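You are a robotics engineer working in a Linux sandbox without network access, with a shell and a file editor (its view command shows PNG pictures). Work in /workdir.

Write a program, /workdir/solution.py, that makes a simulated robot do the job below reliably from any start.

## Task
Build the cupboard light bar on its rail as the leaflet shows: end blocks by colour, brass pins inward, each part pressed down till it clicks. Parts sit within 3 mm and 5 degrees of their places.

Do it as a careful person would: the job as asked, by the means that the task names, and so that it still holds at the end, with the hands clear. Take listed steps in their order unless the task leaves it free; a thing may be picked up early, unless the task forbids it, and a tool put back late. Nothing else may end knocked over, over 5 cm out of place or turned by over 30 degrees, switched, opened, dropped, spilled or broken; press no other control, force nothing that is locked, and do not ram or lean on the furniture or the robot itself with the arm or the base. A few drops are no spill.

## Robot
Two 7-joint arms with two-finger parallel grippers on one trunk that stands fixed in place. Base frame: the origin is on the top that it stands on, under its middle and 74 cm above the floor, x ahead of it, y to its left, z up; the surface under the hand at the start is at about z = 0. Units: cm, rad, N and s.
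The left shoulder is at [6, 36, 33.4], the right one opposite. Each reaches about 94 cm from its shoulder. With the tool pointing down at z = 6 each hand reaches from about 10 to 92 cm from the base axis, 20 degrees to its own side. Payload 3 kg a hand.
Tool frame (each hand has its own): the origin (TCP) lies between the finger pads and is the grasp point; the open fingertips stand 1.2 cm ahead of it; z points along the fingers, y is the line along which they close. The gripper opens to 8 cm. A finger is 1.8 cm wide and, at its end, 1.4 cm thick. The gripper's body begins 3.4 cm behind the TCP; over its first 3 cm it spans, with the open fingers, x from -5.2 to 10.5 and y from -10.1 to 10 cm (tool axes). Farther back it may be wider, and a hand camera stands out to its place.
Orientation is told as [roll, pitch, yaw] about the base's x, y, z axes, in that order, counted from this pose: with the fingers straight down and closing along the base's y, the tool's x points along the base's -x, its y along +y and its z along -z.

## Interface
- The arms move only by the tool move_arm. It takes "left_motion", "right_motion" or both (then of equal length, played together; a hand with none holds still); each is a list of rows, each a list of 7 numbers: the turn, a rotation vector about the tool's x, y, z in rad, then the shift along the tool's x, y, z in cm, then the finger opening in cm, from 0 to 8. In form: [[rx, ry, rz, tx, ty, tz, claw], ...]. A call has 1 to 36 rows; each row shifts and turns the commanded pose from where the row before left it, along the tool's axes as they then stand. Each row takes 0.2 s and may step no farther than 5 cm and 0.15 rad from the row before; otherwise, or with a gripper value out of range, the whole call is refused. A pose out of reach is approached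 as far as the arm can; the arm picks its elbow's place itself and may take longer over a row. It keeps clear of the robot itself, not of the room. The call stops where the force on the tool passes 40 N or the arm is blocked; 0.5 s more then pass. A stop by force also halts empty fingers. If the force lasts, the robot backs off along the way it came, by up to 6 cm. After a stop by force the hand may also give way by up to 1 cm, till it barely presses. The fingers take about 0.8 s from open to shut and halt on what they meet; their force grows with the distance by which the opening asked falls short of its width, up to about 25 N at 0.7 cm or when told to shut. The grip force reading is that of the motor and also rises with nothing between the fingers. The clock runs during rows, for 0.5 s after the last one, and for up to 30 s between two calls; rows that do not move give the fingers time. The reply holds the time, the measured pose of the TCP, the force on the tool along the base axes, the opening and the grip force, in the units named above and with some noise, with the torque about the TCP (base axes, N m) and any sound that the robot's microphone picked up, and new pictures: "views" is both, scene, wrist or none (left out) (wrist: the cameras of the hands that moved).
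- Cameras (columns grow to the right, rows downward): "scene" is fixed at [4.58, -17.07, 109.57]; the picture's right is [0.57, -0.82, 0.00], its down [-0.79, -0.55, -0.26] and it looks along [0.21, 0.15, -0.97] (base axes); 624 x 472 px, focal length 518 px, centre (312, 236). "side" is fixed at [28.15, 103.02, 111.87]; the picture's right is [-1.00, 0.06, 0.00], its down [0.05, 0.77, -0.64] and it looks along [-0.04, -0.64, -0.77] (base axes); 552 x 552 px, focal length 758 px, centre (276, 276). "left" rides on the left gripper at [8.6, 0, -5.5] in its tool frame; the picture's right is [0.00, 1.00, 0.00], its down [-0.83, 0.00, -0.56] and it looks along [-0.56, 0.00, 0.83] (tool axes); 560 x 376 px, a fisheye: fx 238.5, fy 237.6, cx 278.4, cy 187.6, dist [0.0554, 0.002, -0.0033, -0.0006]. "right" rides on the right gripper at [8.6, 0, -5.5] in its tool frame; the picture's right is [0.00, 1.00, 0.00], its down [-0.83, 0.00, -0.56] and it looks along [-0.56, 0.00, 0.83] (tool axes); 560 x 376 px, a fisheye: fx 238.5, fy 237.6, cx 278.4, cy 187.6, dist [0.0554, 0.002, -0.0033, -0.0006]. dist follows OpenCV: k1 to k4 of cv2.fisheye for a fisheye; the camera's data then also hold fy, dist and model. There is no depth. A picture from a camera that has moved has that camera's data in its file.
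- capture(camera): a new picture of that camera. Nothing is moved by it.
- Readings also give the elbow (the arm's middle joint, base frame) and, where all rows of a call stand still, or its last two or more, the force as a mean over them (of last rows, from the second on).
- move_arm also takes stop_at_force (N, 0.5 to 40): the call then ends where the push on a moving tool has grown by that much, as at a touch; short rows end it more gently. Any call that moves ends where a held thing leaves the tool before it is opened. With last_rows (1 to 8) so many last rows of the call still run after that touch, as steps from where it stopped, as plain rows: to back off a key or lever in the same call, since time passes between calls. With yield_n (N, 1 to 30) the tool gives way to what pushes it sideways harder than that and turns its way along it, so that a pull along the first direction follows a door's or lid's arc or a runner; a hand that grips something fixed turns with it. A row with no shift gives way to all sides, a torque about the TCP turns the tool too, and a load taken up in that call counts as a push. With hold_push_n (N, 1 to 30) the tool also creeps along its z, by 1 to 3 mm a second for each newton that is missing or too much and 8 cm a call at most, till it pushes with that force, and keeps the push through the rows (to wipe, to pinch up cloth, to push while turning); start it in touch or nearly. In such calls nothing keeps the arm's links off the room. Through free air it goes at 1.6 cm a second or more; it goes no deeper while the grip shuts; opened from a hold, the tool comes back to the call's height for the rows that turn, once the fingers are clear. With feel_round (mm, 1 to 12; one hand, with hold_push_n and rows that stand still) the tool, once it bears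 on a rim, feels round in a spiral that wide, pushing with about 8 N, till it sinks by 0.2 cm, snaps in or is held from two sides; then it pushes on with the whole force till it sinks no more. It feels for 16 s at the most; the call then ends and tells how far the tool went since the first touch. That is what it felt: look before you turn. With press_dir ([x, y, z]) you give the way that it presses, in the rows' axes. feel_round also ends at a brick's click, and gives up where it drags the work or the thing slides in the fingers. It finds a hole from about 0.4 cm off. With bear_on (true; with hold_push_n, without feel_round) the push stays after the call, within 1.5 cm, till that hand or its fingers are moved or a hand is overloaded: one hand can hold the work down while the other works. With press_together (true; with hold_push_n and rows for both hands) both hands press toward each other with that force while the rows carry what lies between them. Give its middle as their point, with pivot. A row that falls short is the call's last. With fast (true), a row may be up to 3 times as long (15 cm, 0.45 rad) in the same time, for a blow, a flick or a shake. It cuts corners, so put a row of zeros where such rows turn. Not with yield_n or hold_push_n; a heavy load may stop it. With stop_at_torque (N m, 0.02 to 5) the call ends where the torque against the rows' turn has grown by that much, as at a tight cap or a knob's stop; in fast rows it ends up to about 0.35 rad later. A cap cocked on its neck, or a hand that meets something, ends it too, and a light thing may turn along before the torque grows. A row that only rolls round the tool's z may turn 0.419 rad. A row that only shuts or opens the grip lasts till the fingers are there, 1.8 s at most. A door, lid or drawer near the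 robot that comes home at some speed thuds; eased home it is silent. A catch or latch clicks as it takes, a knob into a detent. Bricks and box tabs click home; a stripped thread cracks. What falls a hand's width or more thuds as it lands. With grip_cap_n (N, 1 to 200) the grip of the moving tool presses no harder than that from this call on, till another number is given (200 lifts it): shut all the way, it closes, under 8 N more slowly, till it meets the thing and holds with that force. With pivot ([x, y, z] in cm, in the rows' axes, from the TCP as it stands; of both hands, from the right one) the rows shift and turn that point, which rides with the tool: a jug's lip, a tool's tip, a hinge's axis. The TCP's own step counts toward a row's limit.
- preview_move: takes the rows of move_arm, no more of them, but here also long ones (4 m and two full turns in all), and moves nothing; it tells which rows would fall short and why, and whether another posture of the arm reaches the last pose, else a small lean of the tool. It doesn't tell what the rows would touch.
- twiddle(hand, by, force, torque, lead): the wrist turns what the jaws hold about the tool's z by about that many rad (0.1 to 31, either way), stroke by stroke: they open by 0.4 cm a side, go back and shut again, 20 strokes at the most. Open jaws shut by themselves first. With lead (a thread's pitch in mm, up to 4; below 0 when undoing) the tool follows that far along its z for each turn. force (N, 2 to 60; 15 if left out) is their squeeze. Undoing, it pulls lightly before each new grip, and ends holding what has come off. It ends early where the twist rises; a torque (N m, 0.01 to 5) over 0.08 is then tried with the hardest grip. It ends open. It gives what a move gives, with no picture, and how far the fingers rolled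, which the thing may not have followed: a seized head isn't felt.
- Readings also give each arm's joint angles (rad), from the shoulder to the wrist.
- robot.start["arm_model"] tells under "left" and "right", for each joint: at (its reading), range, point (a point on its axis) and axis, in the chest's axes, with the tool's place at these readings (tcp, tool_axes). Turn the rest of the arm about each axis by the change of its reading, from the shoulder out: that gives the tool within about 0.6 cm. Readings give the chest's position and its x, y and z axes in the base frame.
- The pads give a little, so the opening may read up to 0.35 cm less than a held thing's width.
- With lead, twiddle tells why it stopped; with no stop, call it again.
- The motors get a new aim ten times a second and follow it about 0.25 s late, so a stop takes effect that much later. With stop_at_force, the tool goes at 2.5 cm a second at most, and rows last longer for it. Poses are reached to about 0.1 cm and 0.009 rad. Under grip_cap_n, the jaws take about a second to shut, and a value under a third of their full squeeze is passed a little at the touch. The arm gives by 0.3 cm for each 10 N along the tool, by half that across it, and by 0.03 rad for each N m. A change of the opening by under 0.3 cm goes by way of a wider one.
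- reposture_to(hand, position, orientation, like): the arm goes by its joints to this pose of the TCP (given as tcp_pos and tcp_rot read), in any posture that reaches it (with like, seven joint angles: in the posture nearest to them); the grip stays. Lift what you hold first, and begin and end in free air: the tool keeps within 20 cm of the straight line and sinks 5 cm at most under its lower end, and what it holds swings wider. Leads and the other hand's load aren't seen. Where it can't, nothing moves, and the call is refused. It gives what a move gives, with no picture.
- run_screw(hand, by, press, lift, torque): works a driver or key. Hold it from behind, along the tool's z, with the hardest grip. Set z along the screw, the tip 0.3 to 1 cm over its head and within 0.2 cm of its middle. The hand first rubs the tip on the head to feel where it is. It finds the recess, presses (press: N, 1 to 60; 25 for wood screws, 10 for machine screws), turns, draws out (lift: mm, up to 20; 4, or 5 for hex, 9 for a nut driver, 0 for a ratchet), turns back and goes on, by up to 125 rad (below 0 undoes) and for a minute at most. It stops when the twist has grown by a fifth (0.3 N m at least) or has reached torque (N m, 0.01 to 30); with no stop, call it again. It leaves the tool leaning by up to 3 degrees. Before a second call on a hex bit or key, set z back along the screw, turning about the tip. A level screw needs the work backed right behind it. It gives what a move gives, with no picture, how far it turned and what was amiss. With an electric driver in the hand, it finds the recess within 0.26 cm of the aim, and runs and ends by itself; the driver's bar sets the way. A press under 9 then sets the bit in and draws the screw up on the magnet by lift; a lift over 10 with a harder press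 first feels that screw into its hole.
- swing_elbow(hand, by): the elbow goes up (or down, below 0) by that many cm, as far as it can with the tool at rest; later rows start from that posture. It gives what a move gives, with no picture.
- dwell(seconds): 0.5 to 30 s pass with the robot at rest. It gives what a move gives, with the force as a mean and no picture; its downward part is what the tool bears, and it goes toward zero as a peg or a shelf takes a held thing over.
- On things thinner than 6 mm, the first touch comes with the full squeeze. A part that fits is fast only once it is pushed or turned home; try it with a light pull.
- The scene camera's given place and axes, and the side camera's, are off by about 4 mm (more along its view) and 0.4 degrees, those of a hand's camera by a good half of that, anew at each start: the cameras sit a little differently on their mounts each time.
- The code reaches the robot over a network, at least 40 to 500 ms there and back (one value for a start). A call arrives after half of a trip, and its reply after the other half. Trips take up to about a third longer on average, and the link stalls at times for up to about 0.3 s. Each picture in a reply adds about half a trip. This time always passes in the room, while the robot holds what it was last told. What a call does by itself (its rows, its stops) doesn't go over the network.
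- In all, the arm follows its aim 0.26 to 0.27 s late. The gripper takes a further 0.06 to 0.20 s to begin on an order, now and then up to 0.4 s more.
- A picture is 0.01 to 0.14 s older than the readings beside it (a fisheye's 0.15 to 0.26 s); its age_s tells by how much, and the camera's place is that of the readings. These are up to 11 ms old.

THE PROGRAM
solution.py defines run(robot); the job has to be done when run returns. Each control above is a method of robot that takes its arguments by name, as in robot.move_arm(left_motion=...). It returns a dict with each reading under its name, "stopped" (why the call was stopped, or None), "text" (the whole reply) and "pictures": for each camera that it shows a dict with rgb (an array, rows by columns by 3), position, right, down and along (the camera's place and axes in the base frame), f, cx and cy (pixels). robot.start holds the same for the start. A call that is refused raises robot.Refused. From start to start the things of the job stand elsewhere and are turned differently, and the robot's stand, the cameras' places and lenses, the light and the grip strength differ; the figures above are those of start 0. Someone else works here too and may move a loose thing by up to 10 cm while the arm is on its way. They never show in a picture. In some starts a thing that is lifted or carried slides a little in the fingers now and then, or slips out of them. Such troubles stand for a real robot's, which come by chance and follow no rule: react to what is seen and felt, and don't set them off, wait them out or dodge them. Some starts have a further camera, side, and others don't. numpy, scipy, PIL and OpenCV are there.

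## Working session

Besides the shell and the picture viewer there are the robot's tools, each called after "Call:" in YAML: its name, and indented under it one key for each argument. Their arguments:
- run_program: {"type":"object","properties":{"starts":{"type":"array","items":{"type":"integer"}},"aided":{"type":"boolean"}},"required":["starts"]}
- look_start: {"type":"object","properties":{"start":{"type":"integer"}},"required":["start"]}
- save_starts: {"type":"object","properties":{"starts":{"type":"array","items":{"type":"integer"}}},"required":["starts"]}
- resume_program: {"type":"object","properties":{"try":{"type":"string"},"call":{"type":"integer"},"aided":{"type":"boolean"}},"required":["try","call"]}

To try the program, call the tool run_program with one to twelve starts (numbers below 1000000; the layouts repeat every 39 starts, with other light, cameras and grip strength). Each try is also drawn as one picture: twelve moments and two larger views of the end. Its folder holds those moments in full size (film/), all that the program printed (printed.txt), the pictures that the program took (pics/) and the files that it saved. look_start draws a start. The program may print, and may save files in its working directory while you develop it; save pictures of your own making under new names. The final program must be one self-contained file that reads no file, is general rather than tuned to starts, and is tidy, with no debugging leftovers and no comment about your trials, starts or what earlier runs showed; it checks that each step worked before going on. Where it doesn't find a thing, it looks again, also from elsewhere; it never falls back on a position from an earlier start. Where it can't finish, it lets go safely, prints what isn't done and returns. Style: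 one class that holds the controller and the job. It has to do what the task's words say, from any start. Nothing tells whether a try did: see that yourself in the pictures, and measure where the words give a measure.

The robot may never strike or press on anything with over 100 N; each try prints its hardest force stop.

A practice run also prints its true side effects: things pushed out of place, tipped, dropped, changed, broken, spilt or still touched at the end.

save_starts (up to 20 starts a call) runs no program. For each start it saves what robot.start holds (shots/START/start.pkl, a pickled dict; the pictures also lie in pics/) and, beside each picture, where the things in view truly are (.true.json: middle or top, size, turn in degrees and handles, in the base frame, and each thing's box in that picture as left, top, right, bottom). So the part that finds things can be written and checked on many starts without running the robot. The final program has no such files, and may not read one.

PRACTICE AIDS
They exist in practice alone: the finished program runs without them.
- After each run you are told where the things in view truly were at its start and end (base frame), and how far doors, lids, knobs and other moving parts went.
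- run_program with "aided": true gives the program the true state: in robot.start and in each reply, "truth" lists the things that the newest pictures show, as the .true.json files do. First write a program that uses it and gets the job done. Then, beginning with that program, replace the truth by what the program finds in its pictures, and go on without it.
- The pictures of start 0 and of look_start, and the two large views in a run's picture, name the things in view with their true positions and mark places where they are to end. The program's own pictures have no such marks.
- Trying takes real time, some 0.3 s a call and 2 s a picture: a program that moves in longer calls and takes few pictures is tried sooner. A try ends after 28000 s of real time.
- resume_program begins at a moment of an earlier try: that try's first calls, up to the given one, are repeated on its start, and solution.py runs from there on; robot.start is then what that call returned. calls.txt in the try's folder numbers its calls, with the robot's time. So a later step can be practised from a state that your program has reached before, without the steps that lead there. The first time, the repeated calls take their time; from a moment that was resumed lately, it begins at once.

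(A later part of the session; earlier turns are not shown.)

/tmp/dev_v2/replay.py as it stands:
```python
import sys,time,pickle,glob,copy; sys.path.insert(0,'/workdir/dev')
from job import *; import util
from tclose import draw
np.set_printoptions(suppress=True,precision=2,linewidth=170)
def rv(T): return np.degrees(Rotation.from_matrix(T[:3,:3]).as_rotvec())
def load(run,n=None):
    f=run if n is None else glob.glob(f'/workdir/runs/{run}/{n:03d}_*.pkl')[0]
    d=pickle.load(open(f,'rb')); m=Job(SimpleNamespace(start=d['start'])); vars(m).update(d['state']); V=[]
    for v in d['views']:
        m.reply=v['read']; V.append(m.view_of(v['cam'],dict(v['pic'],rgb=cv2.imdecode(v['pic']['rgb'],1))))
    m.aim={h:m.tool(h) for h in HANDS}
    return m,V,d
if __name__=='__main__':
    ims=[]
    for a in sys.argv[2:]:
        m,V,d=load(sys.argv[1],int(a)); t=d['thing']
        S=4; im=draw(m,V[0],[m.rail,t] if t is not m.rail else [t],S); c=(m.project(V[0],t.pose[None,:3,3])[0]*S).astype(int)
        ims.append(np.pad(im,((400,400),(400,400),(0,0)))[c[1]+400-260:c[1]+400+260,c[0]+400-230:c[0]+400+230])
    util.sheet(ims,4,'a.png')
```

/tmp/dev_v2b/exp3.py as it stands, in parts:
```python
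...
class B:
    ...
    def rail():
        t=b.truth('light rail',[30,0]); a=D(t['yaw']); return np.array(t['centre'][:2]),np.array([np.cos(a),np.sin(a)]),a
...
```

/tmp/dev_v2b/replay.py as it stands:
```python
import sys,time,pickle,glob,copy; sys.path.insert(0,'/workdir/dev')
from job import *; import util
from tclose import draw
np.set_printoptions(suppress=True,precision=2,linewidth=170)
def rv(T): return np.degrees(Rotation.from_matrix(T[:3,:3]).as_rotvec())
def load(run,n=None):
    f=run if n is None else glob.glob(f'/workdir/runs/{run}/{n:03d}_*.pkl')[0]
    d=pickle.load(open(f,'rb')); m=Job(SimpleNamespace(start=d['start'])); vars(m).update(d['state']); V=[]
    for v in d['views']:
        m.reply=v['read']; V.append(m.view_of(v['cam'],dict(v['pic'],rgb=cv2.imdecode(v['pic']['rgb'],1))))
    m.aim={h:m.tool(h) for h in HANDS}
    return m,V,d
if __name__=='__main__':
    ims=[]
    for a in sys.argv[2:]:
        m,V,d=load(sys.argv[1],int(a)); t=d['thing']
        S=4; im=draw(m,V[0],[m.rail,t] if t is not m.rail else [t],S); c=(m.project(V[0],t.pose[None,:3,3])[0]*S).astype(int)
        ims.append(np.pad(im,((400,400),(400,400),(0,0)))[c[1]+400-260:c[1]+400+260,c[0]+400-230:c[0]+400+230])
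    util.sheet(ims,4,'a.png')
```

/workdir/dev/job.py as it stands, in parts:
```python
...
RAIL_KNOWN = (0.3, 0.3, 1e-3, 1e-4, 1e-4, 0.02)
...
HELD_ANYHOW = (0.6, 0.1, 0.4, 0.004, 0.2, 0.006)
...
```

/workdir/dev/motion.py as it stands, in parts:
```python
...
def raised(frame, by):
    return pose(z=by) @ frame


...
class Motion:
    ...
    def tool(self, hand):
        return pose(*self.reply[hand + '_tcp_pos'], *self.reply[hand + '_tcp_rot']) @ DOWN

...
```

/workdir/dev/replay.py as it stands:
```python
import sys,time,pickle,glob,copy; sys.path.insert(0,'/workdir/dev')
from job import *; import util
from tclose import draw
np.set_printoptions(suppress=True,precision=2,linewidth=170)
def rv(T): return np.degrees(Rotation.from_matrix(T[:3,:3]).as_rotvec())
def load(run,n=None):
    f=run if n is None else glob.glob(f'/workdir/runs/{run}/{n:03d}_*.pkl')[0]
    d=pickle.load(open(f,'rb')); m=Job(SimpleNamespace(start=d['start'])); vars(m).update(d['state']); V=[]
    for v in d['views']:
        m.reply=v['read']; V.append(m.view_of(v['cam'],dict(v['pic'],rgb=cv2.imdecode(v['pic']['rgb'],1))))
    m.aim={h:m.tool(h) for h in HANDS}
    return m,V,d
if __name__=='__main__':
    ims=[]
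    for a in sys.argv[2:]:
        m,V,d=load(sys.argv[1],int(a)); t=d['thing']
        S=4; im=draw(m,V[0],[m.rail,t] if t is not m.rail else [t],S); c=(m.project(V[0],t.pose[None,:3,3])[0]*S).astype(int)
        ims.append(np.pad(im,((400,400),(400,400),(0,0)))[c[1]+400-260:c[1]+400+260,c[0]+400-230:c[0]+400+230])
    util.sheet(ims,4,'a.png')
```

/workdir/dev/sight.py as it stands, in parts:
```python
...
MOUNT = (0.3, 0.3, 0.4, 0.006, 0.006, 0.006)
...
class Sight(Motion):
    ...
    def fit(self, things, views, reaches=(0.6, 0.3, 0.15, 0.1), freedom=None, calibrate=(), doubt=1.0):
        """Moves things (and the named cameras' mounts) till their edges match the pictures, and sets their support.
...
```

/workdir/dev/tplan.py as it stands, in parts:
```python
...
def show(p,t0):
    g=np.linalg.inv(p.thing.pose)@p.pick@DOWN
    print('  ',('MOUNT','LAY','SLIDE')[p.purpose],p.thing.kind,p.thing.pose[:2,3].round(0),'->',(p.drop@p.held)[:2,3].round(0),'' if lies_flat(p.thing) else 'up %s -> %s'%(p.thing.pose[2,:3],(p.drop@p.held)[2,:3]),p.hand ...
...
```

```bash
cd /workdir; cat > dev/show.sh <<'E'
#!/bin/bash
# brief log of a run: show.sh 032 [start]
for d in /workdir/runs/$1_start${2:-*}; do echo "== $(basename $d): $(tail -1 $d/printed.txt | cut -c1-150)"; grep -v "^  pre \|^  meas \|heard snap\|^  before\|press 12 .*CLICK\|SEATED [a-z ]* [0-9]* $\|MOUNT .*cost [0-9]\.[0-9] " $d/log.txt | cut -c1-${W:-170}; done
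E
chmod +x dev/show.sh; dev/show.sh 032
```

```text
== 032_start14: Not done: a link is not mounted; a cover is not mounted; a cover is not mounted; a cover is not mounted; a cover is not mounted.
70 survey #1 views 14 loose 15 lost 0 seated 0 wall 75.0 rail [29.27 18.51] -89.4 sup 0.75 goal False cpu 36
192 SLIDE lamp [18.1 35.1] -> [18.1 32.1 -0. ]  left cost 38.1 grip [ 0.1 -1.1  2.8] [0.93 0.  ] [0.93 0.  ] q [0.1 0.1 0.  2.9 0.  1.1 0. ]
274 survey #12 views 14 loose 12 lost 0 seated 3 wall 74.5 rail [29.28 18.41] -89.4 sup 0.83 goal False cpu 79
274 SLIDE lamp [18.1 34. ] -> [18.1 26.  -0. ]  right cost 37.6 grip [ 0.  -0.4  2.8] [0.93 0.  ] [0.93 0.  ] q [ 1.2  0.9 -0.   1.4  1.1  1.2  0.9]
382 survey #14 views 14 loose 12 lost 0 seated 3 wall 74.5 rail [29.27 18.4 ] -89.4 sup 0.85 goal False cpu 110
382 SLIDE lamp [18.  26.3] -> [21.1 18.9 -0. ]  right cost 16.2 grip [0.3 0.3 2.8] [-0.38  0.  ] [-0.38  0.  ] q [ 1.1  0.6  0.3  2.1  0.4  0.2 -1.1]
489 survey #16 views 14 loose 12 lost 0 seated 3 wall 74.5 rail [29.28 18.42] -89.4 sup 0.85 goal False cpu 139
  press 12 [-0.08 -0.06  0.81]  [0.9, 0.3, 0.0]
  689 REPLY ['the left tool went since the first touch: [0.0, 0.08, -0.6]', 'heard: snap', 'stopped in row 3 (left hand): it sank and bears again, or is held from two sid
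  press feel [-0.14 -0.07  0.17] CLICK [-0.4, 0.8, 1.0]
  press 12 [ 0.04 -0.04  0.54]  [-0.2, 0.6, 0.9]
  726 REPLY ['the left tool went since the first touch: [-0.06, 0.03, -0.52]', 'heard: snap', 'stopped in row 3 (left hand): it sank and bears again, or is held from two 
  press feel [-0.02 -0.09  0.03] CLICK [-1.8, 1.2, 2.3]
729 MOUNT link [ 16.6 -12. ] -> [29.2 28.2  1.9]  left cost 11.9 grip [0. 0. 2.] [-0.2  0. ] [-0.2 -0. ] q [ 1.1  0.3  0.2  2.4  0.4  0.3 -1.6]
  801 looked round #38 [20.89 47.53] 6
801 LAY link [20.9 47.5] -> [36.  40.2  0. ]  left cost 42.1 grip [0.2 0.3 2. ] [-0.2   0.15] [-0.2   0.15] q [-0.1  0.2 -0.   2.9  2.4 -0.3 -0.9]
  801 NO WAY left [-0.941, -1.203, -0.084, 2.955, 0.236, 1.545, -2.037] [-0.107, 0.183, -0.018, 2.864, 2.412, -0.309, -0.918]
  801 plan fails
  801 SETBACK there is no way to the next part left (array([20.36, 48.43, 32.77]), 8.02)
866 survey #39 views 14 loose 5 lost 0 seated 10 wall 75.0 rail [29.29 18.23] -89.3 sup 0.83 goal False cpu 195
866 LAY link [20.9 47.5] -> [36.  40.2  0. ]  left cost 48.8 grip [0.2 0.3 2. ] [-0.2   0.15] [-0.2   0.15] q [-0.1  0.2 -0.   2.9  2.4 -0.3 -0.9]
  895 NO WAY left [-0.539, -0.82, 0.009, 2.22, 0.002, 1.742, -0.534] [-0.099, 0.182, -0.024, 2.866, 2.41, -0.308, -0.919]
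  895 plan fails
  895 SETBACK there is no way to the next part None None
951 survey #40 views 14 loose 5 lost 0 seated 10 wall 75.5 rail [29.29 18.23] -89.3 sup 0.82 goal False cpu 225
951 LAY link [20.9 47.5] -> [36.  40.2  0. ]  left cost 55.5 grip [0.2 0.3 2. ] [-0.2   0.15] [-0.2   0.15] q [-0.1  0.2 -0.   2.9  2.4 -0.3 -0.9]
  980 NO WAY left [-0.538, -0.819, 0.005, 2.217, 0.003, 1.744, -0.534] [-0.109, 0.183, -0.017, 2.864, 2.414, -0.31, -0.917]
  980 plan fails
  980 SETBACK there is no way to the next part None None
1038 survey #41 views 14 loose 5 lost 0 seated 10 wall 75.0 rail [29.29 18.23] -89.3 sup 0.82 goal False cpu 252
1038 LAY link [20.9 47.5] -> [36.  40.2  0. ]  left cost 62.4 grip [0.2 0.5 2. ] [-0.2   0.15] [-0.2   0.15] q [-0.2  0.2  0.   2.9  2.4 -0.3 -0.9]
  1065 NO WAY left [-0.541, -0.819, 0.007, 2.218, 0.005, 1.744, -0.536] [-0.162, 0.185, 0.021, 2.859, 2.405, -0.316, -0.905]
  1065 plan fails
  1065 SETBACK there is no way to the next part None None
== 032_start16: Not done: a link is not mounted; a cover is not mounted; a cover is not mounted; a cover is not mounted; a cover is not mounted.
67 survey #1 views 13 loose 15 lost 0 seated 0 wall 74.5 rail [20.46  5.09] 87.6 sup 0.72 goal True cpu 39
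67 SLIDE rail [20.5  5.1] -> [22.5  2.1  0. ]  right cost 0.5 grip [0.  0.  1.4] [0. 0.] [ 0. -0.] q [ 1.2  0.2 -0.   2.6  0.   0.3 -0.3]
180 survey #3 views 14 loose 15 lost 0 seated 0 wall 74.5 rail [22.42  2.07] 87.7 sup 0.74 goal False cpu 76
  248 SETBACK the lamp is not where it was right (array([ 34.3 , -13.69,   7.3 ]), 3.62)
329 survey #8 views 14 loose 14 lost 0 seated 1 wall 74.5 rail [22.43  2.08] 87.7 sup 0.75 goal False cpu 108
  press 12 [-0.03 -0.02  0.46]  [-0.1, -0.8, 1.4]
  382 REPLY ['the right tool went since the first touch: [-0.02, -0.03, -0.42]', 'heard: snap', 'stopped in row 3 (right hand): it sank and bears again, or is held from t
  press feel [-0.06 -0.01  0.01] CLICK [-0.5, -0.9, 1.9]
  452 looked round #15 [37.31 39.27] 6
452 LAY lamp [37.3 40.8] -> [ 30.  -11.9   0. ]  left cost 12.0 grip [-3.  -0.   1.8] [0. 0.] [0. 0.] q [ 1.6  0.5 -1.3  2.9  1.2  0.5  0.7]
  553 looked round #20 [47.23 21.46] 12
553 LAY power block [47.2 21.5] -> [ 30.  -13.8   0. ]  left cost 4.7 grip [ 0.  -0.   1.8] [0. 0.] [-0.  0.] q [ 0.3  0.2 -0.   2.6 -0.   0.3  0.3]
  press 12 [-0.01 -0.02  0.51]  [-0.9, 0.8, 0.1]
  722 REPLY ['the right tool went since the first touch: [-0.01, -0.05, -0.07]', 'heard: snap', 'stopped in row 3 (right hand): it sank and bears again, or is held from t
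  press feel [-0.08  0.02  0.04] CLICK [-1.0, -1.5, 2.4]
725 MOUNT link [ 41.6 -24.6] -> [22.  -7.6  1.9]  left cost 10.2 grip [ 0. -0.  2.] [0.25 0.  ] [0.25 0.  ] q [ 1.2  0.8 -0.1  1.7 -0.2  0.6 -1.8]
  777 it found no way there; nothing moved
  790 looked round #37 [17.33 34.01] 17
  821 looked round #38 [59.88 34.36] 23
821 SLIDE link [59.9 34.4] -> [51.9 34.4  0. ]  left cost 39.2 grip [ 0.6 -0.4  2.8] [-0.38  0.  ] [-0.38  0.  ] q [ 0.1  0.4 -0.1  2.3  1.1  0.3 -1.7]
911 survey #40 views 14 loose 6 lost 0 seated 9 wall 74.5 rail [22.48  2.37] 87.5 sup 0.81 goal False cpu 208
911 LAY link [52.4 34.4] -> [30.  14.4  0. ]  left cost 8.4 grip [0.  0.  1.8] [0. 0.] [0. 0.] q [ 0.7  0.4 -0.6  2.5  0.5  0.4 -0.7]
1004 SLIDE link [17.3 34. ] -> [21.2 30.1  0. ]  right cost 45.1 grip [ 1.  -0.3  2.8] [0.93 0.  ] [0.93 0.  ] q [1.2 0.8 0.1 1.7 1.4 0.7 0.9]
  1004 it found no way there; nothing moved
  1004 plan fails
1004 SLIDE link [17.3 34. ] -> [21.2 30.1  0. ]  left cost 46.7 grip [ 1.  -0.3  2.8] [0.93 0.  ] [0.93 0.  ] q [-1.2  1.   1.3  2.9 -1.   1.7  0.6]
  1011 it found no way there; nothing moved
  1016 plan fails
1016 SLIDE link [17.3 34. ] -> [21.2 30.1  0. ]  left cost 51.3 grip [ 1.1 -0.1  2.8] [1. 0.] [1. 0.] q [ 0.5  0.1 -0.   2.9 -0.3  1.1 -0. ]
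  1020 plan fails
  1020 SETBACK there is no way to the next part left (array([18.36, 33.84, 22.  ]), 3.61)
1081 survey #45 views 14 loose 5 lost 0 seated 10 wall 74.5 rail [22.46  2.34] 87.6 sup 0.82 goal False cpu 244
1081 SLIDE link [17.3 34. ] -> [20.3 34.   0. ]  right cost 52.8 grip [ 1.  -0.3  2.8] [0.93 0.  ] [0.93 0.  ] q [1.2 0.8 0.1 1.7 1.4 0.7 0.9]
  1109 plan fails
1109 SLIDE link [17.3 34. ] -> [20.3 34.   0. ]  left cost 60.4 grip [ 1.  -0.3  2.8] [0.93 0.  ] [0.93 0.  ] q [-1.2  1.   1.3  2.9 -1.   1.7  0.6]
  1115 it found no way there; nothing moved
  1121 plan fails
  1121 SETBACK there is no way to the next part left (array([18.28, 33.75, 36.07]), 8.01)
1179 survey #46 views 14 loose 5 lost 0 seated 10 wall 74.5 rail [22.46  2.33] 87.6 sup 0.82 goal False cpu 276
1179 SLIDE link [17.3 34. ] -> [20.3 34.   0. ]  right cost 59.1 grip [ 1.  -0.3  2.8] [0.93 0.  ] [0.93 0.  ] q [1.2 0.8 0.1 1.7 1.4 0.7 0.9]
  1211 plan fails
  1211 SETBACK there is no way to the next part right (array([18.28, 33.66, 44.99]), 7.93)
1274 survey #47 views 14 loose 5 lost 0 seated 10 wall 74.5 rail [22.46  2.33] 87.6 sup 0.81 goal False cpu 304
1274 SLIDE link [17.3 34. ] -> [20.3 34.   0. ]  right cost 65.2 grip [ 1.  -0.3  2.8] [ 0.93 -0.  ] [ 0.93 -0.  ] q [1.2 0.8 0.1 1.7 1.4 0.7 0.9]
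  1302 plan fails
1302 SLIDE link [17.3 34. ] -> [20.3 34.   0. ]  left cost 66.9 grip [ 1.  -0.3  2.8] [ 0.93 -0.  ] [ 0.93 -0.  ] q [-1.2  1.   1.3  2.9 -1.   1.7  0.6]
  1307 it found no way there; nothing moved
  1313 plan fails
  1313 SETBACK there is no way to the next part left (array([18.39, 33.58, 36.07]), 8.01)
== 032_start5: The light bar is built.
76 survey #1 views 14 loose 15 lost 0 seated 0 wall 75.5 rail [28.53  5.45] -90.0 sup 0.74 goal False cpu 43
  128 SETBACK the lamp is not in the hand right (array([28.53, -9.48,  5.97]), 0.01)
  129 REPLY ['stopped in row 1 (right hand): the held thing left the tool; the commanded pose is now the measured one']
  251 tumbled #3 lamp views 4 spot [27.95 -9.45  2.6 ] middle [27.8  -9.32  1.64] up [-0.   -0.35  0.94] yaw 90 sup 0.98 ev 328
251 survey #4 views 14 loose 15 lost 0 seated 0 wall 75.0 rail [28.52  5.44] -90.0 sup 0.73 goal False cpu 90
251 LAY lamp [28.  -9.3] -> [20.  -8.6  0.1] up [-0.   -0.35  0.94] -> [-0.   -0.06  1.  ] left cost 10.2 grip [-0.  -0.   1.4] [0.  0.3] [0. 0.] q [ 1.5  0.4 -0.3  2.4 -
  371 it found no way there; nothing moved
  428 tumbled #6 lamp views 4 spot [19.89 -8.41  0.75] middle [19.93 -8.48  0.66] up [-0.   -0.02  1.  ] yaw 90 sup 0.99 ev 333
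428 survey #7 views 14 loose 15 lost 0 seated 0 wall 75.0 rail [28.63  5.43] -89.9 sup 0.75 goal False cpu 136
  661 looked round #23 [ 19.01 -21.82] 6
661 LAY sensor block [ 19.  -21.8] -> [ 36.  -14.6   0. ]  left cost 9.5 grip [-0. -0.  2.] [-0.2  0. ] [-0.2  0. ] q [ 0.9  0.6  0.4  2.1 -0.1  0.5 -1.2]
  press 12 [-0.05  0.06  0.7 ]  [-0.6, 0.0, 1.4]
  791 REPLY ['the right tool went since the first touch: [-0.07, -0.1, -0.56]', 'heard: snap', 'stopped in row 3 (right hand): it sank and bears again, or is held from tw
  press feel [ 0.06 -0.    0.09] CLICK [-0.3, -1.7, 0.6]
  915 looked round #37 [36.08 40.31] 12
915 SLIDE link [36.1 40.3] -> [43.5 37.2  0. ]  left cost 15.1 grip [0.2 0.2 2.9] [0.5 0. ] [0.5 0. ] q [ 0.2  0.  -0.2  2.9 -0.9  0.6 -0.5]
1012 survey #39 views 14 loose 6 lost 0 seated 9 wall 75.0 rail [28.56  5.17] -90.1 sup 0.80 goal False cpu 227
1079 SLIDE link [11.3 25. ] -> [17.  19.4  0. ]  right cost 29.7 grip [-0.  -0.4  2.8] [0.93 0.  ] [0.93 0.  ] q [1.3 0.5 0.1 2.1 2.2 0.5 0.4]
  1089 SETBACK the link is not where it was right (array([11.45, 24.64,  8.33]), 0.02)
1159 survey #44 views 14 loose 5 lost 0 seated 10 wall 75.0 rail [28.63  5.05] -90.2 sup 0.80 goal False cpu 255
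1159 SLIDE link [11.3 25. ] -> [16.9 19.3  0. ]  left cost 29.8 grip [-0.  -0.4  2.8] [0.93 0.  ] [0.93 0.  ] q [ 1.1  0.1 -0.   2.9 -0.   1.1 -0. ]
  1191 SETBACK the link is not where it was left (array([11.48, 24.6 ,  8.39]), 0.03)
  1283 NO WAY left [-0.518, -0.822, -0.005, 2.22, -0.005, 1.738, -0.525] [-0.294, 1.398, 2.438, 2.955, -0.654, 1.889, -3.032]
  1294 tumbled #46 link views 2 spot [11.25 25.02  0.99] middle [11.24 25.05  0.61] up [0.01 0.08 1.  ] yaw 21 sup 0.99 ev 79
1294 survey #47 views 14 loose 5 lost 0 seated 10 wall 75.0 rail [28.62  5.06] -90.2 sup 0.80 goal False cpu 290
1294 SLIDE link [11.2 25.1] -> [18.6 22.   0. ]  left cost 36.1 grip [-0.  -0.4  2.8] [0.93 0.  ] [0.93 0.  ] q [ 1.2  0.1 -0.   2.9 -0.   1.1 -0. ]
  1311 SETBACK the link is not where it was left (array([11.39, 24.72,  8.34]), 0.02)
1380 survey #49 views 14 loose 5 lost 0 seated 10 wall 75.0 rail [28.63  5.06] -90.2 sup 0.80 goal False cpu 315
1380 SLIDE link [11.3 25. ] -> [17.  19.3  0. ]  right cost 34.4 grip [-0.  -0.1  2.9] [-0.68  0.  ] [-0.68  0.  ] q [ 0.7  0.7  0.6  2.3 -0.5 -0.2 -0.4]
1494 survey #51 views 14 loose 5 lost 0 seated 10 wall 75.0 rail [28.64  5.06] -90.2 sup 0.80 goal False cpu 346
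1494 LAY link [16.7 19.7] -> [36.  15.1  0. ]  right cost 7.7 grip [-0. -0.  2.] [-0.2  0. ] [-0.2  0. ] q [ 1.2  0.5  0.1  2.3  0.2  0.3 -0.8]
  press 12 [-0.07  0.04  0.02]  [0.5, -0.6, 0.6]
  press 12 [0.02 0.   1.19]  [-0.4, -0.8, 1.2]
  press 12 [-0.05  0.04 -0.03]  [0.3, 0.5, 1.6]
  press 12 [0.03 0.02 0.24]  [-0.5, -1.2, 1.6]
  press 12 [0.04 0.09 1.22]  [-0.2, 0.5, -0.2]
  press 12 [-0.01 -0.09  1.6 ]  [-0.3, 0.5, -0.3]
  1888 tumbled #67 cover views 4 spot [57.57 -8.53  1.43] middle [56.68 -3.33  5.05] up [-0.87 -0.48  0.05] yaw -180 sup 0.40 ev -58
  1911 tumbled #68 cover views 4 spot [51.04 -4.32  4.02] middle [51.43 -6.87  1.24] up [-0.    0.13  0.99] yaw 90 sup 0.44 ev -23
1911 survey #69 views 14 loose 4 lost 0 seated 11 wall 75.0 rail [28.6  5.2] -90.3 sup 0.81 goal False cpu 411
  press 12 [-0.05  0.    1.26]  [-0.4, -0.4, 0.2]
  press 12 [-0.03 -0.03 -0.  ]  [0.1, 0.2, 1.2]
  press 12 [0.02 0.06 0.01]  [-0.5, 0.5, 1.5]
  press 12 [-0.07  0.06  0.  ]  [-0.1, 0.3, 1.6]
  2108 looked round #83 [45.66 -0.52] 18
  2149 looked round #84 [56.01 33.  ] 24
2149 LAY cover [45.7 -0.5] -> [36.  -0.7  0. ]  left cost 3.8 grip [ 0.  -0.   2.2] [0. 0.] [-0.  0.] q [ 0.7  0.4  0.   2.3 -0.   0.5  0.6]
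2239 LAY cover [56. 33.] -> [36.  19.2  0. ]  left cost 6.9 grip [0.  0.  2.2] [0. 0.] [-0.  0.] q [-0.2  0.4  0.2  2.4 -0.2  0.4 -1.4]
== 032_start8: The light bar is built.
65 survey #1 views 14 loose 15 lost 0 seated 0 wall 74.5 rail [28.48  5.52] -90.0 sup 0.75 goal False cpu 36
192 SLIDE lamp [ 8.6 20.6] -> [14.3 15.  -0. ]  right cost 16.4 grip [-0.   0.4  2.8] [-0.38  0.  ] [-0.38  0.  ] q [ 0.7  0.6  0.7  2.3 -0.4  0.2 -0.7]
279 survey #12 views 14 loose 12 lost 0 seated 3 wall 75.0 rail [28.46  5.35] -90.0 sup 0.83 goal False cpu 82
  lower False [0.03 0.01 0.85]  [-0.7, -0.1, -0.4]
  press 12 [-0.04  0.05  0.8 ]  [-0.9, -1.0, 0.3]
  336 REPLY ['the right tool went since the first touch: [-0.11, -0.13, -0.46]', 'heard: snap', 'stopped in row 3 (right hand): it sank and bears again, or is held from t
  press feel [ 0.11 -0.06  0.34] CLICK [-0.4, -1.1, 1.1]
378 MOUNT sensor block [ 35.7 -23.9] -> [ 28.5 -16.7   0.5]  left cost 10.8 grip [0.6 0.  1.8] [0. 0.] [ 0. -0.] q [ 1.5  0.8 -0.4  1.7  0.4  0.8  1.5]
  press 12 [-0.03  0.02  0.68]  [0.1, 0.7, 1.2]
  447 REPLY ['the left tool went since the first touch: [-0.1, 0.11, -0.55]', 'heard: snap', 'stopped in row 3 (left hand): it sank and bears again, or is held from two s
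  press feel [-0.09 -0.05  0.14] CLICK [-0.2, 0.6, 1.3]
  553 looked round #32 [48.37  6.32] 6
  604 looked round #33 [21.31 32.94] 12
604 LAY link [48.4  6.3] -> [36.  13.2  0. ]  left cost 7.4 grip [ 0.  -0.   1.8] [0. 0.] [-0.  0.] q [ 0.5  0.4  0.1  2.3 -0.1  0.4  0.3]
684 SLIDE link [21.3 32.9] -> [21.3 24.9  0. ]  right cost 21.1 grip [ 0.2 -0.3  2.9] [ 0.85 -0.  ] [ 0.85 -0.  ] q [1.2 0.7 0.2 1.8 1.5 0.5 0.9]
  692 SETBACK the link is not where it was right (array([21.48, 32.7 ,  8.41]), 0.01)
754 survey #39 views 14 loose 5 lost 0 seated 10 wall 74.5 rail [28.38  5.24] -90.0 sup 0.82 goal False cpu 155
754 SLIDE link [21.3 32.9] -> [21.3 24.9  0. ]  left cost 22.6 grip [ 0.2 -0.3  2.9] [0.85 0.  ] [0.85 0.  ] q [ 0.6  0.  -0.1  3.  -0.4  1.  -0.1]
  786 SETBACK the link is not where it was left (array([21.47, 32.72,  8.36]), 0.0)
  889 tumbled #41 link views 3 spot [21.43 33.17  1.46] middle [21.33 32.9   0.73] up [-0.02 -0.14  0.99] yaw 2 sup 0.82 ev 78
889 survey #42 views 14 loose 5 lost 0 seated 10 wall 75.0 rail [28.38  5.26] -90.0 sup 0.82 goal False cpu 194
889 LAY link [21.3 32.8] -> [38.1 25.2  0.3] up [-0.02 -0.14  0.99] -> [ 0.17 -0.13  0.98] right cost 26.8 grip [-0.  -0.7  2.3] [-0.2 -0.3] [ 0.  -0.3] q [ 0.7  0.9  0.6
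  918 SETBACK the link is not in the hand right (array([21.25, 32.55,  2.4 ]), 0.0)
  1035 tumbled #44 link views 3 spot [21.12 35.43  1.43] middle [21.03 35.27  0.73] up [-0.02  0.02  1.  ] yaw -35 sup 0.86 ev 87
1035 survey #45 views 14 loose 5 lost 0 seated 10 wall 75.0 rail [28.38  5.26] -90.0 sup 0.81 goal False cpu 238
1035 SLIDE link [21.  35.3] -> [21.  27.3 -0. ]  right cost 28.7 grip [ 0.8 -0.   2.9] [0.7 0. ] [0.7 0. ] q [1.3 0.8 0.  1.6 1.2 0.6 1.2]
  1050 it found no way there; nothing moved
1135 survey #47 views 14 loose 5 lost 0 seated 10 wall 75.0 rail [28.38  5.26] -90.0 sup 0.81 goal False cpu 262
  press 12 [0.03 0.01 0.02]  [0.1, -0.3, 0.3]
  press 12 [-0.01  0.01  0.42]  [-0.5, 0.3, -0.3]
  press 12 [-0.02 -0.01  1.01]  [-0.5, 0.4, 0.1]
  lower False [ 0.02 -0.07  1.61]  [-1.0, -0.2, -0.2]
  press 12 [ 0.03 -0.    1.54]  [0.2, -0.6, -1.1]
  press 12 [0.06 0.05 0.03]  [-0.2, 0.1, 1.4]
1368 MOUNT cover [55.5 40.1] -> [27.9 20.4  0.5]  left cost 11.4 grip [ 1.  -0.   2.4] [0.25 0.  ] [ 0.25 -0.  ] q [ 0.7  0.5 -0.7  2.3  0.3  0.7 -0.7]
```

```bash
cd /workdir/dev; grep -n "pre #" ../runs/032_start5/log.txt | sed -n 12,18p; grep -n "pre #" ../runs/032_start8/log.txt | sed -n 12,17p; sed -n '/^15[0-9][0-9] MOUNT cover\|^16[0-9][0-9] MOUNT cover/,/survey #69/p' ../runs/032_start5/log.txt | cut -c1-150 | head -70
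```

```text
82:  pre #34 sup 1.00 [0.06 0.2 ] 0.2
91:  pre #38 sup 0.85 [-0.15 -0.18] -0.8
94:  pre #40 sup 1.00 [0.05 0.09] 0.2
102:  pre #43 sup 0.00 [0. 0.] 0.0
106:  pre #45 sup 0.00 [0. 0.] 0.0
112:  pre #48 sup 0.00 [-0. -0.] -0.0
116:  pre #50 sup 1.00 [-0.02  0.15] -1.1
88:  pre #35 sup 1.00 [-0.06  0.09] -0.0
96:  pre #38 sup 0.00 [0. 0.] -0.0
100:  pre #40 sup 0.40 [ 0.01 -0.03] 0.0
105:  pre #43 sup 0.94 [-0.06  0.11] -0.3
111:  pre #46 sup 1.00 [0.06 0.1 ] 1.6
114:  pre #48 sup 0.97 [-0.14  0.03] 0.8
1591 MOUNT cover [44.  -9.5] -> [28.5  0.2  0.5]  right cost 1.7 grip [ 0.  -0.   2.2] [0. 0.] [ 0. -0.] q [ 0.6  0.3 -0.   2.5 -0.   0.4  0.4]
  pre #56 sup 0.81 [0.05 0.04] 0.0
  meas #57 rail 0.93 [-0.09  0.04] -0.02 | firm 0.69 [-0.01 -0.01] | loose 0.72 [-0.03  0.01] 0.3  op 3.52
  meas #58 rail 0.91 [ 0.   -0.02] -0.02 | firm 0.68 [-0.05  0.02] | loose 0.71 [-0.09  0.04] 0.0  op 3.52
  before None [ 0.02 -0.01  1.58]  [0.2, 0.9, 1.1]
  press 12 [-0.07  0.04  0.02]  [0.5, -0.6, 0.6]
  meas #59 rail 0.78 [ 0.01 -0.03] 0.02 | firm 0.39 [-0.3  -0.01] | loose 0.75 [-0.05 -0.4 ] 0.0 LOOSE op 3.51
  meas #60 rail 0.85 [-0.   -0.03] -0.04 | firm 0.47 [-0.34 -0.01] | loose 0.64 [ 0.02 -0.16] -3.5  op 3.51
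  before None [-0.02 -0.01  1.96]  [1.0, 0.1, 0.1]
  press 12 [0.02 0.   1.19]  [-0.4, -0.8, 1.2]
  meas #61 rail 0.82 [-0.04 -0.02] 0.06 | firm 0.46 [-0.36 -0.04] | loose 0.68 [-0.06 -0.43] 0.1 LOOSE op 3.51
  before None [0.03 0.04 2.36]  [0.1, 0.4, -0.2]
  press 12 [-0.05  0.04 -0.03]  [0.3, 0.5, 1.6]
  meas #62 rail 0.90 [-0.09 -0.03] -0.07 | firm 0.62 [-0.18  0.01] | loose 0.83 [-0.03 -0.42] 0.4 LOOSE op 3.51
  meas #63 rail 0.94 [-0.02 -0.06] 0.01 | firm 0.43 [-0.34 -0.05] | loose 0.64 [-0.   -0.25] -2.2 LOOSE op 3.51
  before None [-0.01  0.01  1.78]  [-0.7, -1.2, 0.1]
  press 12 [0.03 0.02 0.24]  [-0.5, -1.2, 1.6]
  meas #64 rail 0.76 [-0.03  0.1 ] 0.03 | firm 0.55 [-0.3   0.07] | loose 0.62 [ 0.1  -0.08] -4.7  op 3.51
  meas #65 rail 0.87 [-0.01 -0.07] -0.02 | firm 0.41 [-0.34 -0.03] | loose 0.59 [ 0.06 -0.11] -4.6  op 3.51
  before None [0.05 0.05 1.64]  [0.1, 0.3, 0.4]
  press 12 [0.04 0.09 1.22]  [-0.2, 0.5, -0.2]
  meas #66 rail 0.79 [0.01 0.03] -0.09 | firm 0.57 [-0.35  0.08] | loose 0.71 [-0.02 -0.45] -0.2  op 3.51
  before None [-0.03  0.01  2.9 ]  [-0.3, 0.1, 0.5]
  press 12 [-0.01 -0.09  1.6 ]  [-0.3, 0.5, -0.3]
  1888 tumbled #67 cover views 4 spot [57.57 -8.53  1.43] middle [56.68 -3.33  5.05] up [-0.87 -0.48  0.05] yaw -180 sup 0.40 ev -58
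  1911 tumbled #68 cover views 4 spot [51.04 -4.32  4.02] middle [51.43 -6.87  1.24] up [-0.    0.13  0.99] yaw 90 sup 0.44 ev -23
1911 survey #69 views 14 loose 4 lost 0 seated 11 wall 75.0 rail [28.6  5.2] -90.3 sup 0.81 goal False cpu 411
```

```bash
cd /workdir/runs; grep -h "LOOSE" 014*/log.txt 028*/log.txt 032*/log.txt 018*/log.txt | awk '{print}' | cut -c1-140 | sed 's/rail.*| firm/firm/' | head -50; grep -c "meas #" 014*/log.txt 032*/log.txt | tr '\n' ' '
```

```text
  meas #19 firm 0.76 [-0.01 -0.  ] | loose 0.97 [0.02 0.12] 0.7 LOOSE op 2.69
  meas #23 firm 0.52 [-0.55 -0.02] | loose 0.86 [-0.02 -0.65] 3.4 LOOSE op 1.7
  meas #18 firm 0.71 [-0.08 -0.05] | loose 1.00 [0.06 0.14] -1.1 LOOSE op 2.72
  meas #16 firm 0.45 [-0.05 -0.02] | loose 0.91 [0.16 0.21] -1.3 LOOSE op 2.72
  meas #17 firm 0.68 [-0.07  0.  ] | loose 0.95 [0.12 0.17] -0.2 LOOSE op 2.72
  meas #20 firm 0.59 [-0.11  0.01] | loose 0.93 [0.05 0.09] 0.6 LOOSE op 2.72
  meas #33 firm 0.66 [-0.34  0.06] | loose 1.00 [-0.22 -0.41] 6.4 LOOSE op 1.67
  meas #19 firm 0.61 [-0.09 -0.03] | loose 0.92 [0.08 0.16] -1.4 LOOSE op 2.7
  meas #56 firm 0.47 [0.21 0.01] | loose 0.80 [-0.19 -0.1 ] 4.5 LOOSE op 3.49
  meas #57 firm 0.51 [0.26 0.02] | loose 0.79 [-0.19 -0.14] 4.4 LOOSE op 3.49
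  meas #23 firm 0.50 [-0.04 -0.02] | loose 0.70 [0.06 0.11] -0.9 LOOSE op 2.71
  meas #59 firm 0.39 [-0.3  -0.01] | loose 0.75 [-0.05 -0.4 ] 0.0 LOOSE op 3.51
  meas #61 firm 0.46 [-0.36 -0.04] | loose 0.68 [-0.06 -0.43] 0.1 LOOSE op 3.51
  meas #62 firm 0.62 [-0.18  0.01] | loose 0.83 [-0.03 -0.42] 0.4 LOOSE op 3.51
  meas #63 firm 0.43 [-0.34 -0.05] | loose 0.64 [-0.   -0.25] -2.2 LOOSE op 3.51
  meas #16 firm 0.44 [-0.18 -0.02] | loose 0.92 [ 0.09 -0.91] -0.7 LOOSE op 2.68
  meas #59 firm 0.40 [-0.27 -0.02] | loose 0.61 [ 0.13 -0.45] -0.6 LOOSE op 3.54
014_start1/log.txt:21 014_start10/log.txt:6 014_start11/log.txt:30 014_start12/log.txt:6 014_start13/log.txt:30 014_start14/log.txt:4 014_start2/log.txt:39 014_start3/log.txt:31 014_start5/log.txt:20 014_start7/log.txt:35 014_start8/log.txt:6 014_start9/log.txt:30 032_start14/log.txt:20 032_start16/log.txt:20 032_start5/log.txt:47 032_start8/log.txt:39 
```

```bash
cd /workdir/dev; sed -n '/^11[0-9][0-9] MOUNT cover/,$p' ../runs/032_start8/log.txt | cut -c1-130 | grep -v "pre #" | head -44; cat > z4.py <<'E'
from replay import *
for n in map(int,sys.argv[2:]):
    m,V,d=load(sys.argv[1],n); h=V[0].camera; tool=m.tool(h); print(n,end=' ')
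    part=SimpleNamespace(kind=d['thing'].kind)
    for z0,fr,reach in ((0,HELD_ANYHOW,.8),(0,HELD_ANYHOW,.3),(-.35,HELD_ANYHOW,.3),(-.7,HELD_ANYHOW,.3)):
        m.mounts[h]=d['mount']; m.rail.pose=d['rail0']; part.pose=raised(tool@d['held'],z0)
        m.fit([m.rail],V,(.8,.4),[RAIL_KNOWN]); m.fit([m.rail,part],V,(reach,reach*.7,.15,.1),[RAIL_KNOWN,fr],(h,),.3)
        s=np.linalg.inv(tool@d['held'])@part.pose
        print('| %.2f'%part.support,s[:3,3],'%4.1f'%rv(s)[1],end=' ')
    print()
E
python z4.py 032_start5 57 58 59 60 61 62 63 64 65 66
```

```text
1185 MOUNT cover [41.5 37. ] -> [28.4  0.2  0.5]  left cost 4.9 grip [ 0.  -0.   2.2] [0. 0.] [-0.  0.] q [-0.   0.1  0.   2.9 -0.
  meas #52 rail 0.84 [-0.1   0.06] -0.06 | firm 0.74 [0.01 0.05] | loose 0.71 [ 0.09 -0.08] -0.3  op 3.56
  meas #53 rail 0.91 [0.04 0.02] -0.03 | firm 0.72 [-0.    0.04] | loose 0.72 [-0.06  0.06] 0.1  op 3.56
  before None [-0.01  0.02  1.57]  [0.3, -0.3, -0.5]
  press 12 [0.03 0.01 0.02]  [0.1, -0.3, 0.3]
  meas #54 rail 0.86 [ 0.05 -0.  ] -0.01 | firm 0.76 [-0.15  0.01] | loose 0.79 [-0.01 -0.33] -0.1  op 3.54
  meas #55 rail 0.88 [-0.05  0.04] 0.07 | firm 0.53 [-0.19 -0.03] | loose 0.62 [ 0.06 -0.12] -4.0  op 3.54
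  before None [-0.03 -0.01  1.59]  [-0.9, -0.1, 1.0]
  press 12 [-0.01  0.01  0.42]  [-0.5, 0.3, -0.3]
  meas #56 rail 0.92 [0.05 0.03] 0.08 | firm 0.49 [-0.19 -0.03] | loose 0.68 [ 0.   -0.31] -1.2  op 3.54
  before None [-0.06 -0.05  2.  ]  [0.1, -0.6, -0.6]
  press 12 [-0.02 -0.01  1.01]  [-0.5, 0.4, 0.1]
  meas #57 rail 0.91 [-0.02  0.02] 0.01 | firm 0.47 [-0.1  -0.05] | loose 0.57 [ 0.29 -0.25] -4.1  op 3.54
  lower False [ 0.02 -0.07  1.61]  [-1.0, -0.2, -0.2]
  meas #58 rail 0.89 [ 0.02 -0.06] -0.13 | firm 0.48 [-0.25  0.02] | loose 0.55 [ 0.01 -0.08] -2.7  op 3.54
  before None [-0.01 -0.04  1.79]  [0.5, 0.3, -0.6]
  press 12 [ 0.03 -0.    1.54]  [0.2, -0.6, -1.1]
  meas #59 rail 0.95 [-0.03  0.06] 0.03 | firm 0.40 [-0.27 -0.02] | loose 0.61 [ 0.13 -0.45] -0.6 LOOSE op 3.54
  before None [-0.04  0.01  2.69]  [-0.3, -0.4, 0.5]
  1278 heard snap
  press 12 [-0.03 -0.03 -0.04] CLICK [-0.3, -0.9, -1.2]
  1281 SEATED cover 12 
1281 MOUNT cover [ 51.2 -20.9] -> [28.5 -9.7  0.5]  left cost 8.8 grip [-0.   0.   2.2] [0. 0.] [-0.  0.] q [ 1.1  0.9 -0.3  1.4  
  meas #61 rail 0.94 [-0.1  -0.36] 0.60 | firm 0.73 [ 0.01 -0.02] | loose 0.74 [ 0.01 -0.  ] 0.0  op 3.55
  meas #62 rail 0.90 [ 0.01 -0.  ] 0.05 | firm 0.68 [ 0.05 -0.02] | loose 0.68 [0.06 0.01] -0.1  op 3.55
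  before None [-0.06 -0.01  1.64]  [-1.1, 0.6, 0.4]
  press 12 [0.06 0.05 0.03]  [-0.2, 0.1, 1.4]
  meas #63 rail 0.79 [-0.03  0.01] 0.01 | firm 0.66 [ 0.07 -0.02] | loose 0.71 [-0.13 -0.21] 0.4  op 3.55
  meas #64 rail 0.89 [0.04 0.01] -0.04 | firm 0.73 [ 0.04 -0.04] | loose 0.69 [ 0.04 -0.01] 0.1  op 3.55
  before None [-0.04 -0.    1.56]  [-0.5, -0.1, 0.2]
  1334 heard snap
  press 12 [-0.04  0.02  0.03] CLICK [-0.9, -0.3, 0.4]
  1337 SEATED cover 13 
1337 MOUNT cover [46.5 -7.7] -> [28.3 -9.6  0.5]  left cost 8.6 grip [-1.  -0.   2.5] [0.5 0. ] [0.5 0. ] q [ 1.1  0.7 -0.1  1.8 -
  meas #66 rail 0.68 [-0.01 -0.03] 0.10 | firm 0.84 [ 0.07 -0.02] | loose 0.85 [0.07 0.06] 0.0  op 3.53
  meas #67 rail 0.67 [0.03 0.01] 0.03 | firm 0.85 [ 0.04 -0.02] | loose 0.84 [0.04 0.03] 0.1  op 3.53
  before None [-0.02 -0.03  1.57]  [0.0, -1.3, 0.3]
  1366 heard snap
  press 12 [-0.   -0.04  0.  ] CLICK [-0.6, 0.0, 0.6]
  1368 SEATED cover 14 
1368 MOUNT cover [55.5 40.1] -> [27.9 20.4  0.5]  left cost 11.4 grip [ 1.  -0.   2.4] [0.25 0.  ] [ 0.25 -0.  ] q [ 0.7  0.5 -0.7
  meas #69 rail 0.70 [-0.01 -0.17] -0.60 | firm 0.77 [ 0.03 -0.05] | loose 0.78 [ 0.03 -0.12] -1.0  op 3.52
  meas #70 rail 0.88 [0.06 0.06] 0.35 | firm 0.73 [ 0.07 -0.05] | loose 0.76 [ 0.14 -0.06] -1.8  op 3.52
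  before None [-0.06 -0.01  1.59]  [0.0, -0.5, 0.1]
57 | 0.72 [-0.03 -0.    0.01]  0.3 | 0.72 [-0.03 -0.    0.01]  0.3 | 0.74 [-0.03 -0.01  0.01]  0.3 | 0.59 [-0.   -0.01  0.12] -1.3 
58 | 0.71 [-0.09  0.02  0.04]  0.0 | 0.71 [-0.09  0.02  0.04]  0.0 | 0.71 [-0.09  0.02  0.04]  0.0 | 0.71 [-0.08  0.02  0.04]  0.0 
59 | 0.75 [-0.05  0.02 -0.4 ]  0.0 | 0.63 [ 0.08  0.02 -0.02] -5.5 | 0.76 [-0.04  0.02 -0.4 ]  0.0 | 0.76 [-0.04  0.02 -0.4 ]  0.0 
60 | 0.64 [ 0.01  0.03 -0.16] -3.5 | 0.64 [ 0.02  0.03 -0.16] -3.5 | 0.72 [-0.07  0.02 -0.37] -0.0 | 0.72 [-0.07  0.02 -0.37] -0.0 
61 | 0.68 [-0.06  0.01 -0.43]  0.1 | 0.62 [ 0.01  0.02 -0.23] -2.8 | 0.70 [-0.05  0.01 -0.43]  0.1 | 0.70 [-0.05  0.02 -0.43]  0.1 
62 | 0.83 [-0.03  0.03 -0.42]  0.4 | 0.72 [-0.02  0.03 -0.39] -0.1 | 0.83 [-0.03  0.03 -0.43]  0.4 | 0.83 [-0.03  0.03 -0.43]  0.4 
63 | 0.64 [-0.    0.01 -0.25] -2.2 | 0.65 [-0.    0.01 -0.25] -2.2 | 0.77 [-0.06  0.   -0.4 ]  0.0 | 0.76 [-0.05  0.   -0.4 ]  0.0 
64 | 0.61 [ 0.1   0.02 -0.08] -4.7 | 0.61 [ 0.1   0.02 -0.08] -4.7 | 0.73 [-0.01  0.01 -0.4 ]  0.0 | 0.73 [-0.01  0.01 -0.41]  0.0 
65 | 0.58 [ 0.06  0.01 -0.11] -4.6 | 0.58 [ 0.06  0.02 -0.11] -4.6 | 0.72 [-0.05  0.02 -0.37] -0.3 | 0.72 [-0.05  0.02 -0.37] -0.3 
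66 | 0.71 [-0.02  0.02 -0.45] -0.2 | 0.60 [ 0.04  0.01 -0.3 ] -2.5 | 0.71 [-0.02  0.02 -0.46] -0.2 | 0.71 [-0.02  0.02 -0.46] -0.2 
```

```bash
cd /workdir; ls; ls dev; wc -l dev/motion.py dev/sight.py dev/plan.py dev/job.py solution.py; cat dev/build.py
```

```text
dev
pics
runs
shots
solution.py
start0
a.png
b.png
base.py
build.py
cal2.py
cal3.py
cal4.py
cal5.py
cal6.py
cal7.py
calib.py
dbg.py
exp3.py
gaps.py
h_fine.py
h_survey.py
hard.py
job.py
kin.py
motion.py
plan.py
probe.py
pull.py
replay.py
scenes0.png
scenes18.png
scenes27.png
scenes36.png
scenes9.png
show.sh
sight.py
sol_v1_debug.py
sub.py
tclose.py
tmap.py
toss.py
tplan.py
tprobe.py
tsight.py
ttumb.py
twhy.py
util.py
vis.py
z1.py
z2.py
z3.py
z4.py
z5.py
z6.py
zclose.py
zlooks.py
zover.py
zview.py
   356 dev/motion.py
   498 dev/sight.py
   306 dev/plan.py
   394 dev/job.py
  1600 solution.py
  3154 total
"""Merges the mixins into one class; with 'final', strips the debug hooks."""
import re,sys
final='final' in sys.argv
heads,inits,bodies=[],[],[]
for name in ('motion','sight','plan','job'):
    s=open(f'/workdir/dev/{name}.py').read().split('#--\n')[-1]
    head,body=re.split(r'^class .*:\n',s,flags=re.M)
    m=re.match(r'    def __init__\(self, robot\):\n((?:        .*\n)+)\n',body)
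    inits.append(m.group(1).replace('        super().__init__(robot)\n','')); bodies.append(body[m.end():].rstrip()+'\n'); heads.append(head)
consts,funcs=[],[]
for h in heads:
    i=h.find('\ndef '); consts.append((h if i<0 else h[:i]).strip()); funcs+=[h[i:].strip()] if i>=0 else []
titles=['Arms','Sight','Planning','The job']
out='\n\n'.join(consts)+'\n\n\n'+'\n\n\n'.join(funcs)+'\n\n\nclass LightBar:\n    """Builds the cupboard light bar on its rail."""\n\n    def __init__(self, robot):\n'+''.join(inits)+''.join(f'\n    # {t}\n\n{b}' for t,b in zip(titles,bodies))
out=out.replace('def debug(*args):\n    pass\n\n\n','')
if final: out=re.sub(r'^ *debug\(.*\n','',out,flags=re.M).replace('Refused as error:','Refused:')
else: out+=open('/workdir/dev/dbg.py').read()
out+='\n\ndef run(robot):\n    LightBar(robot).run()\n'
if not final:
    for extra in [a for a in sys.argv[1:] if a.endswith('.py')]: out+=open(extra).read()
open('/workdir/solution.py','w').write(out); compile(out,'s','exec'); print(len(out.split('\n')),'lines')
```

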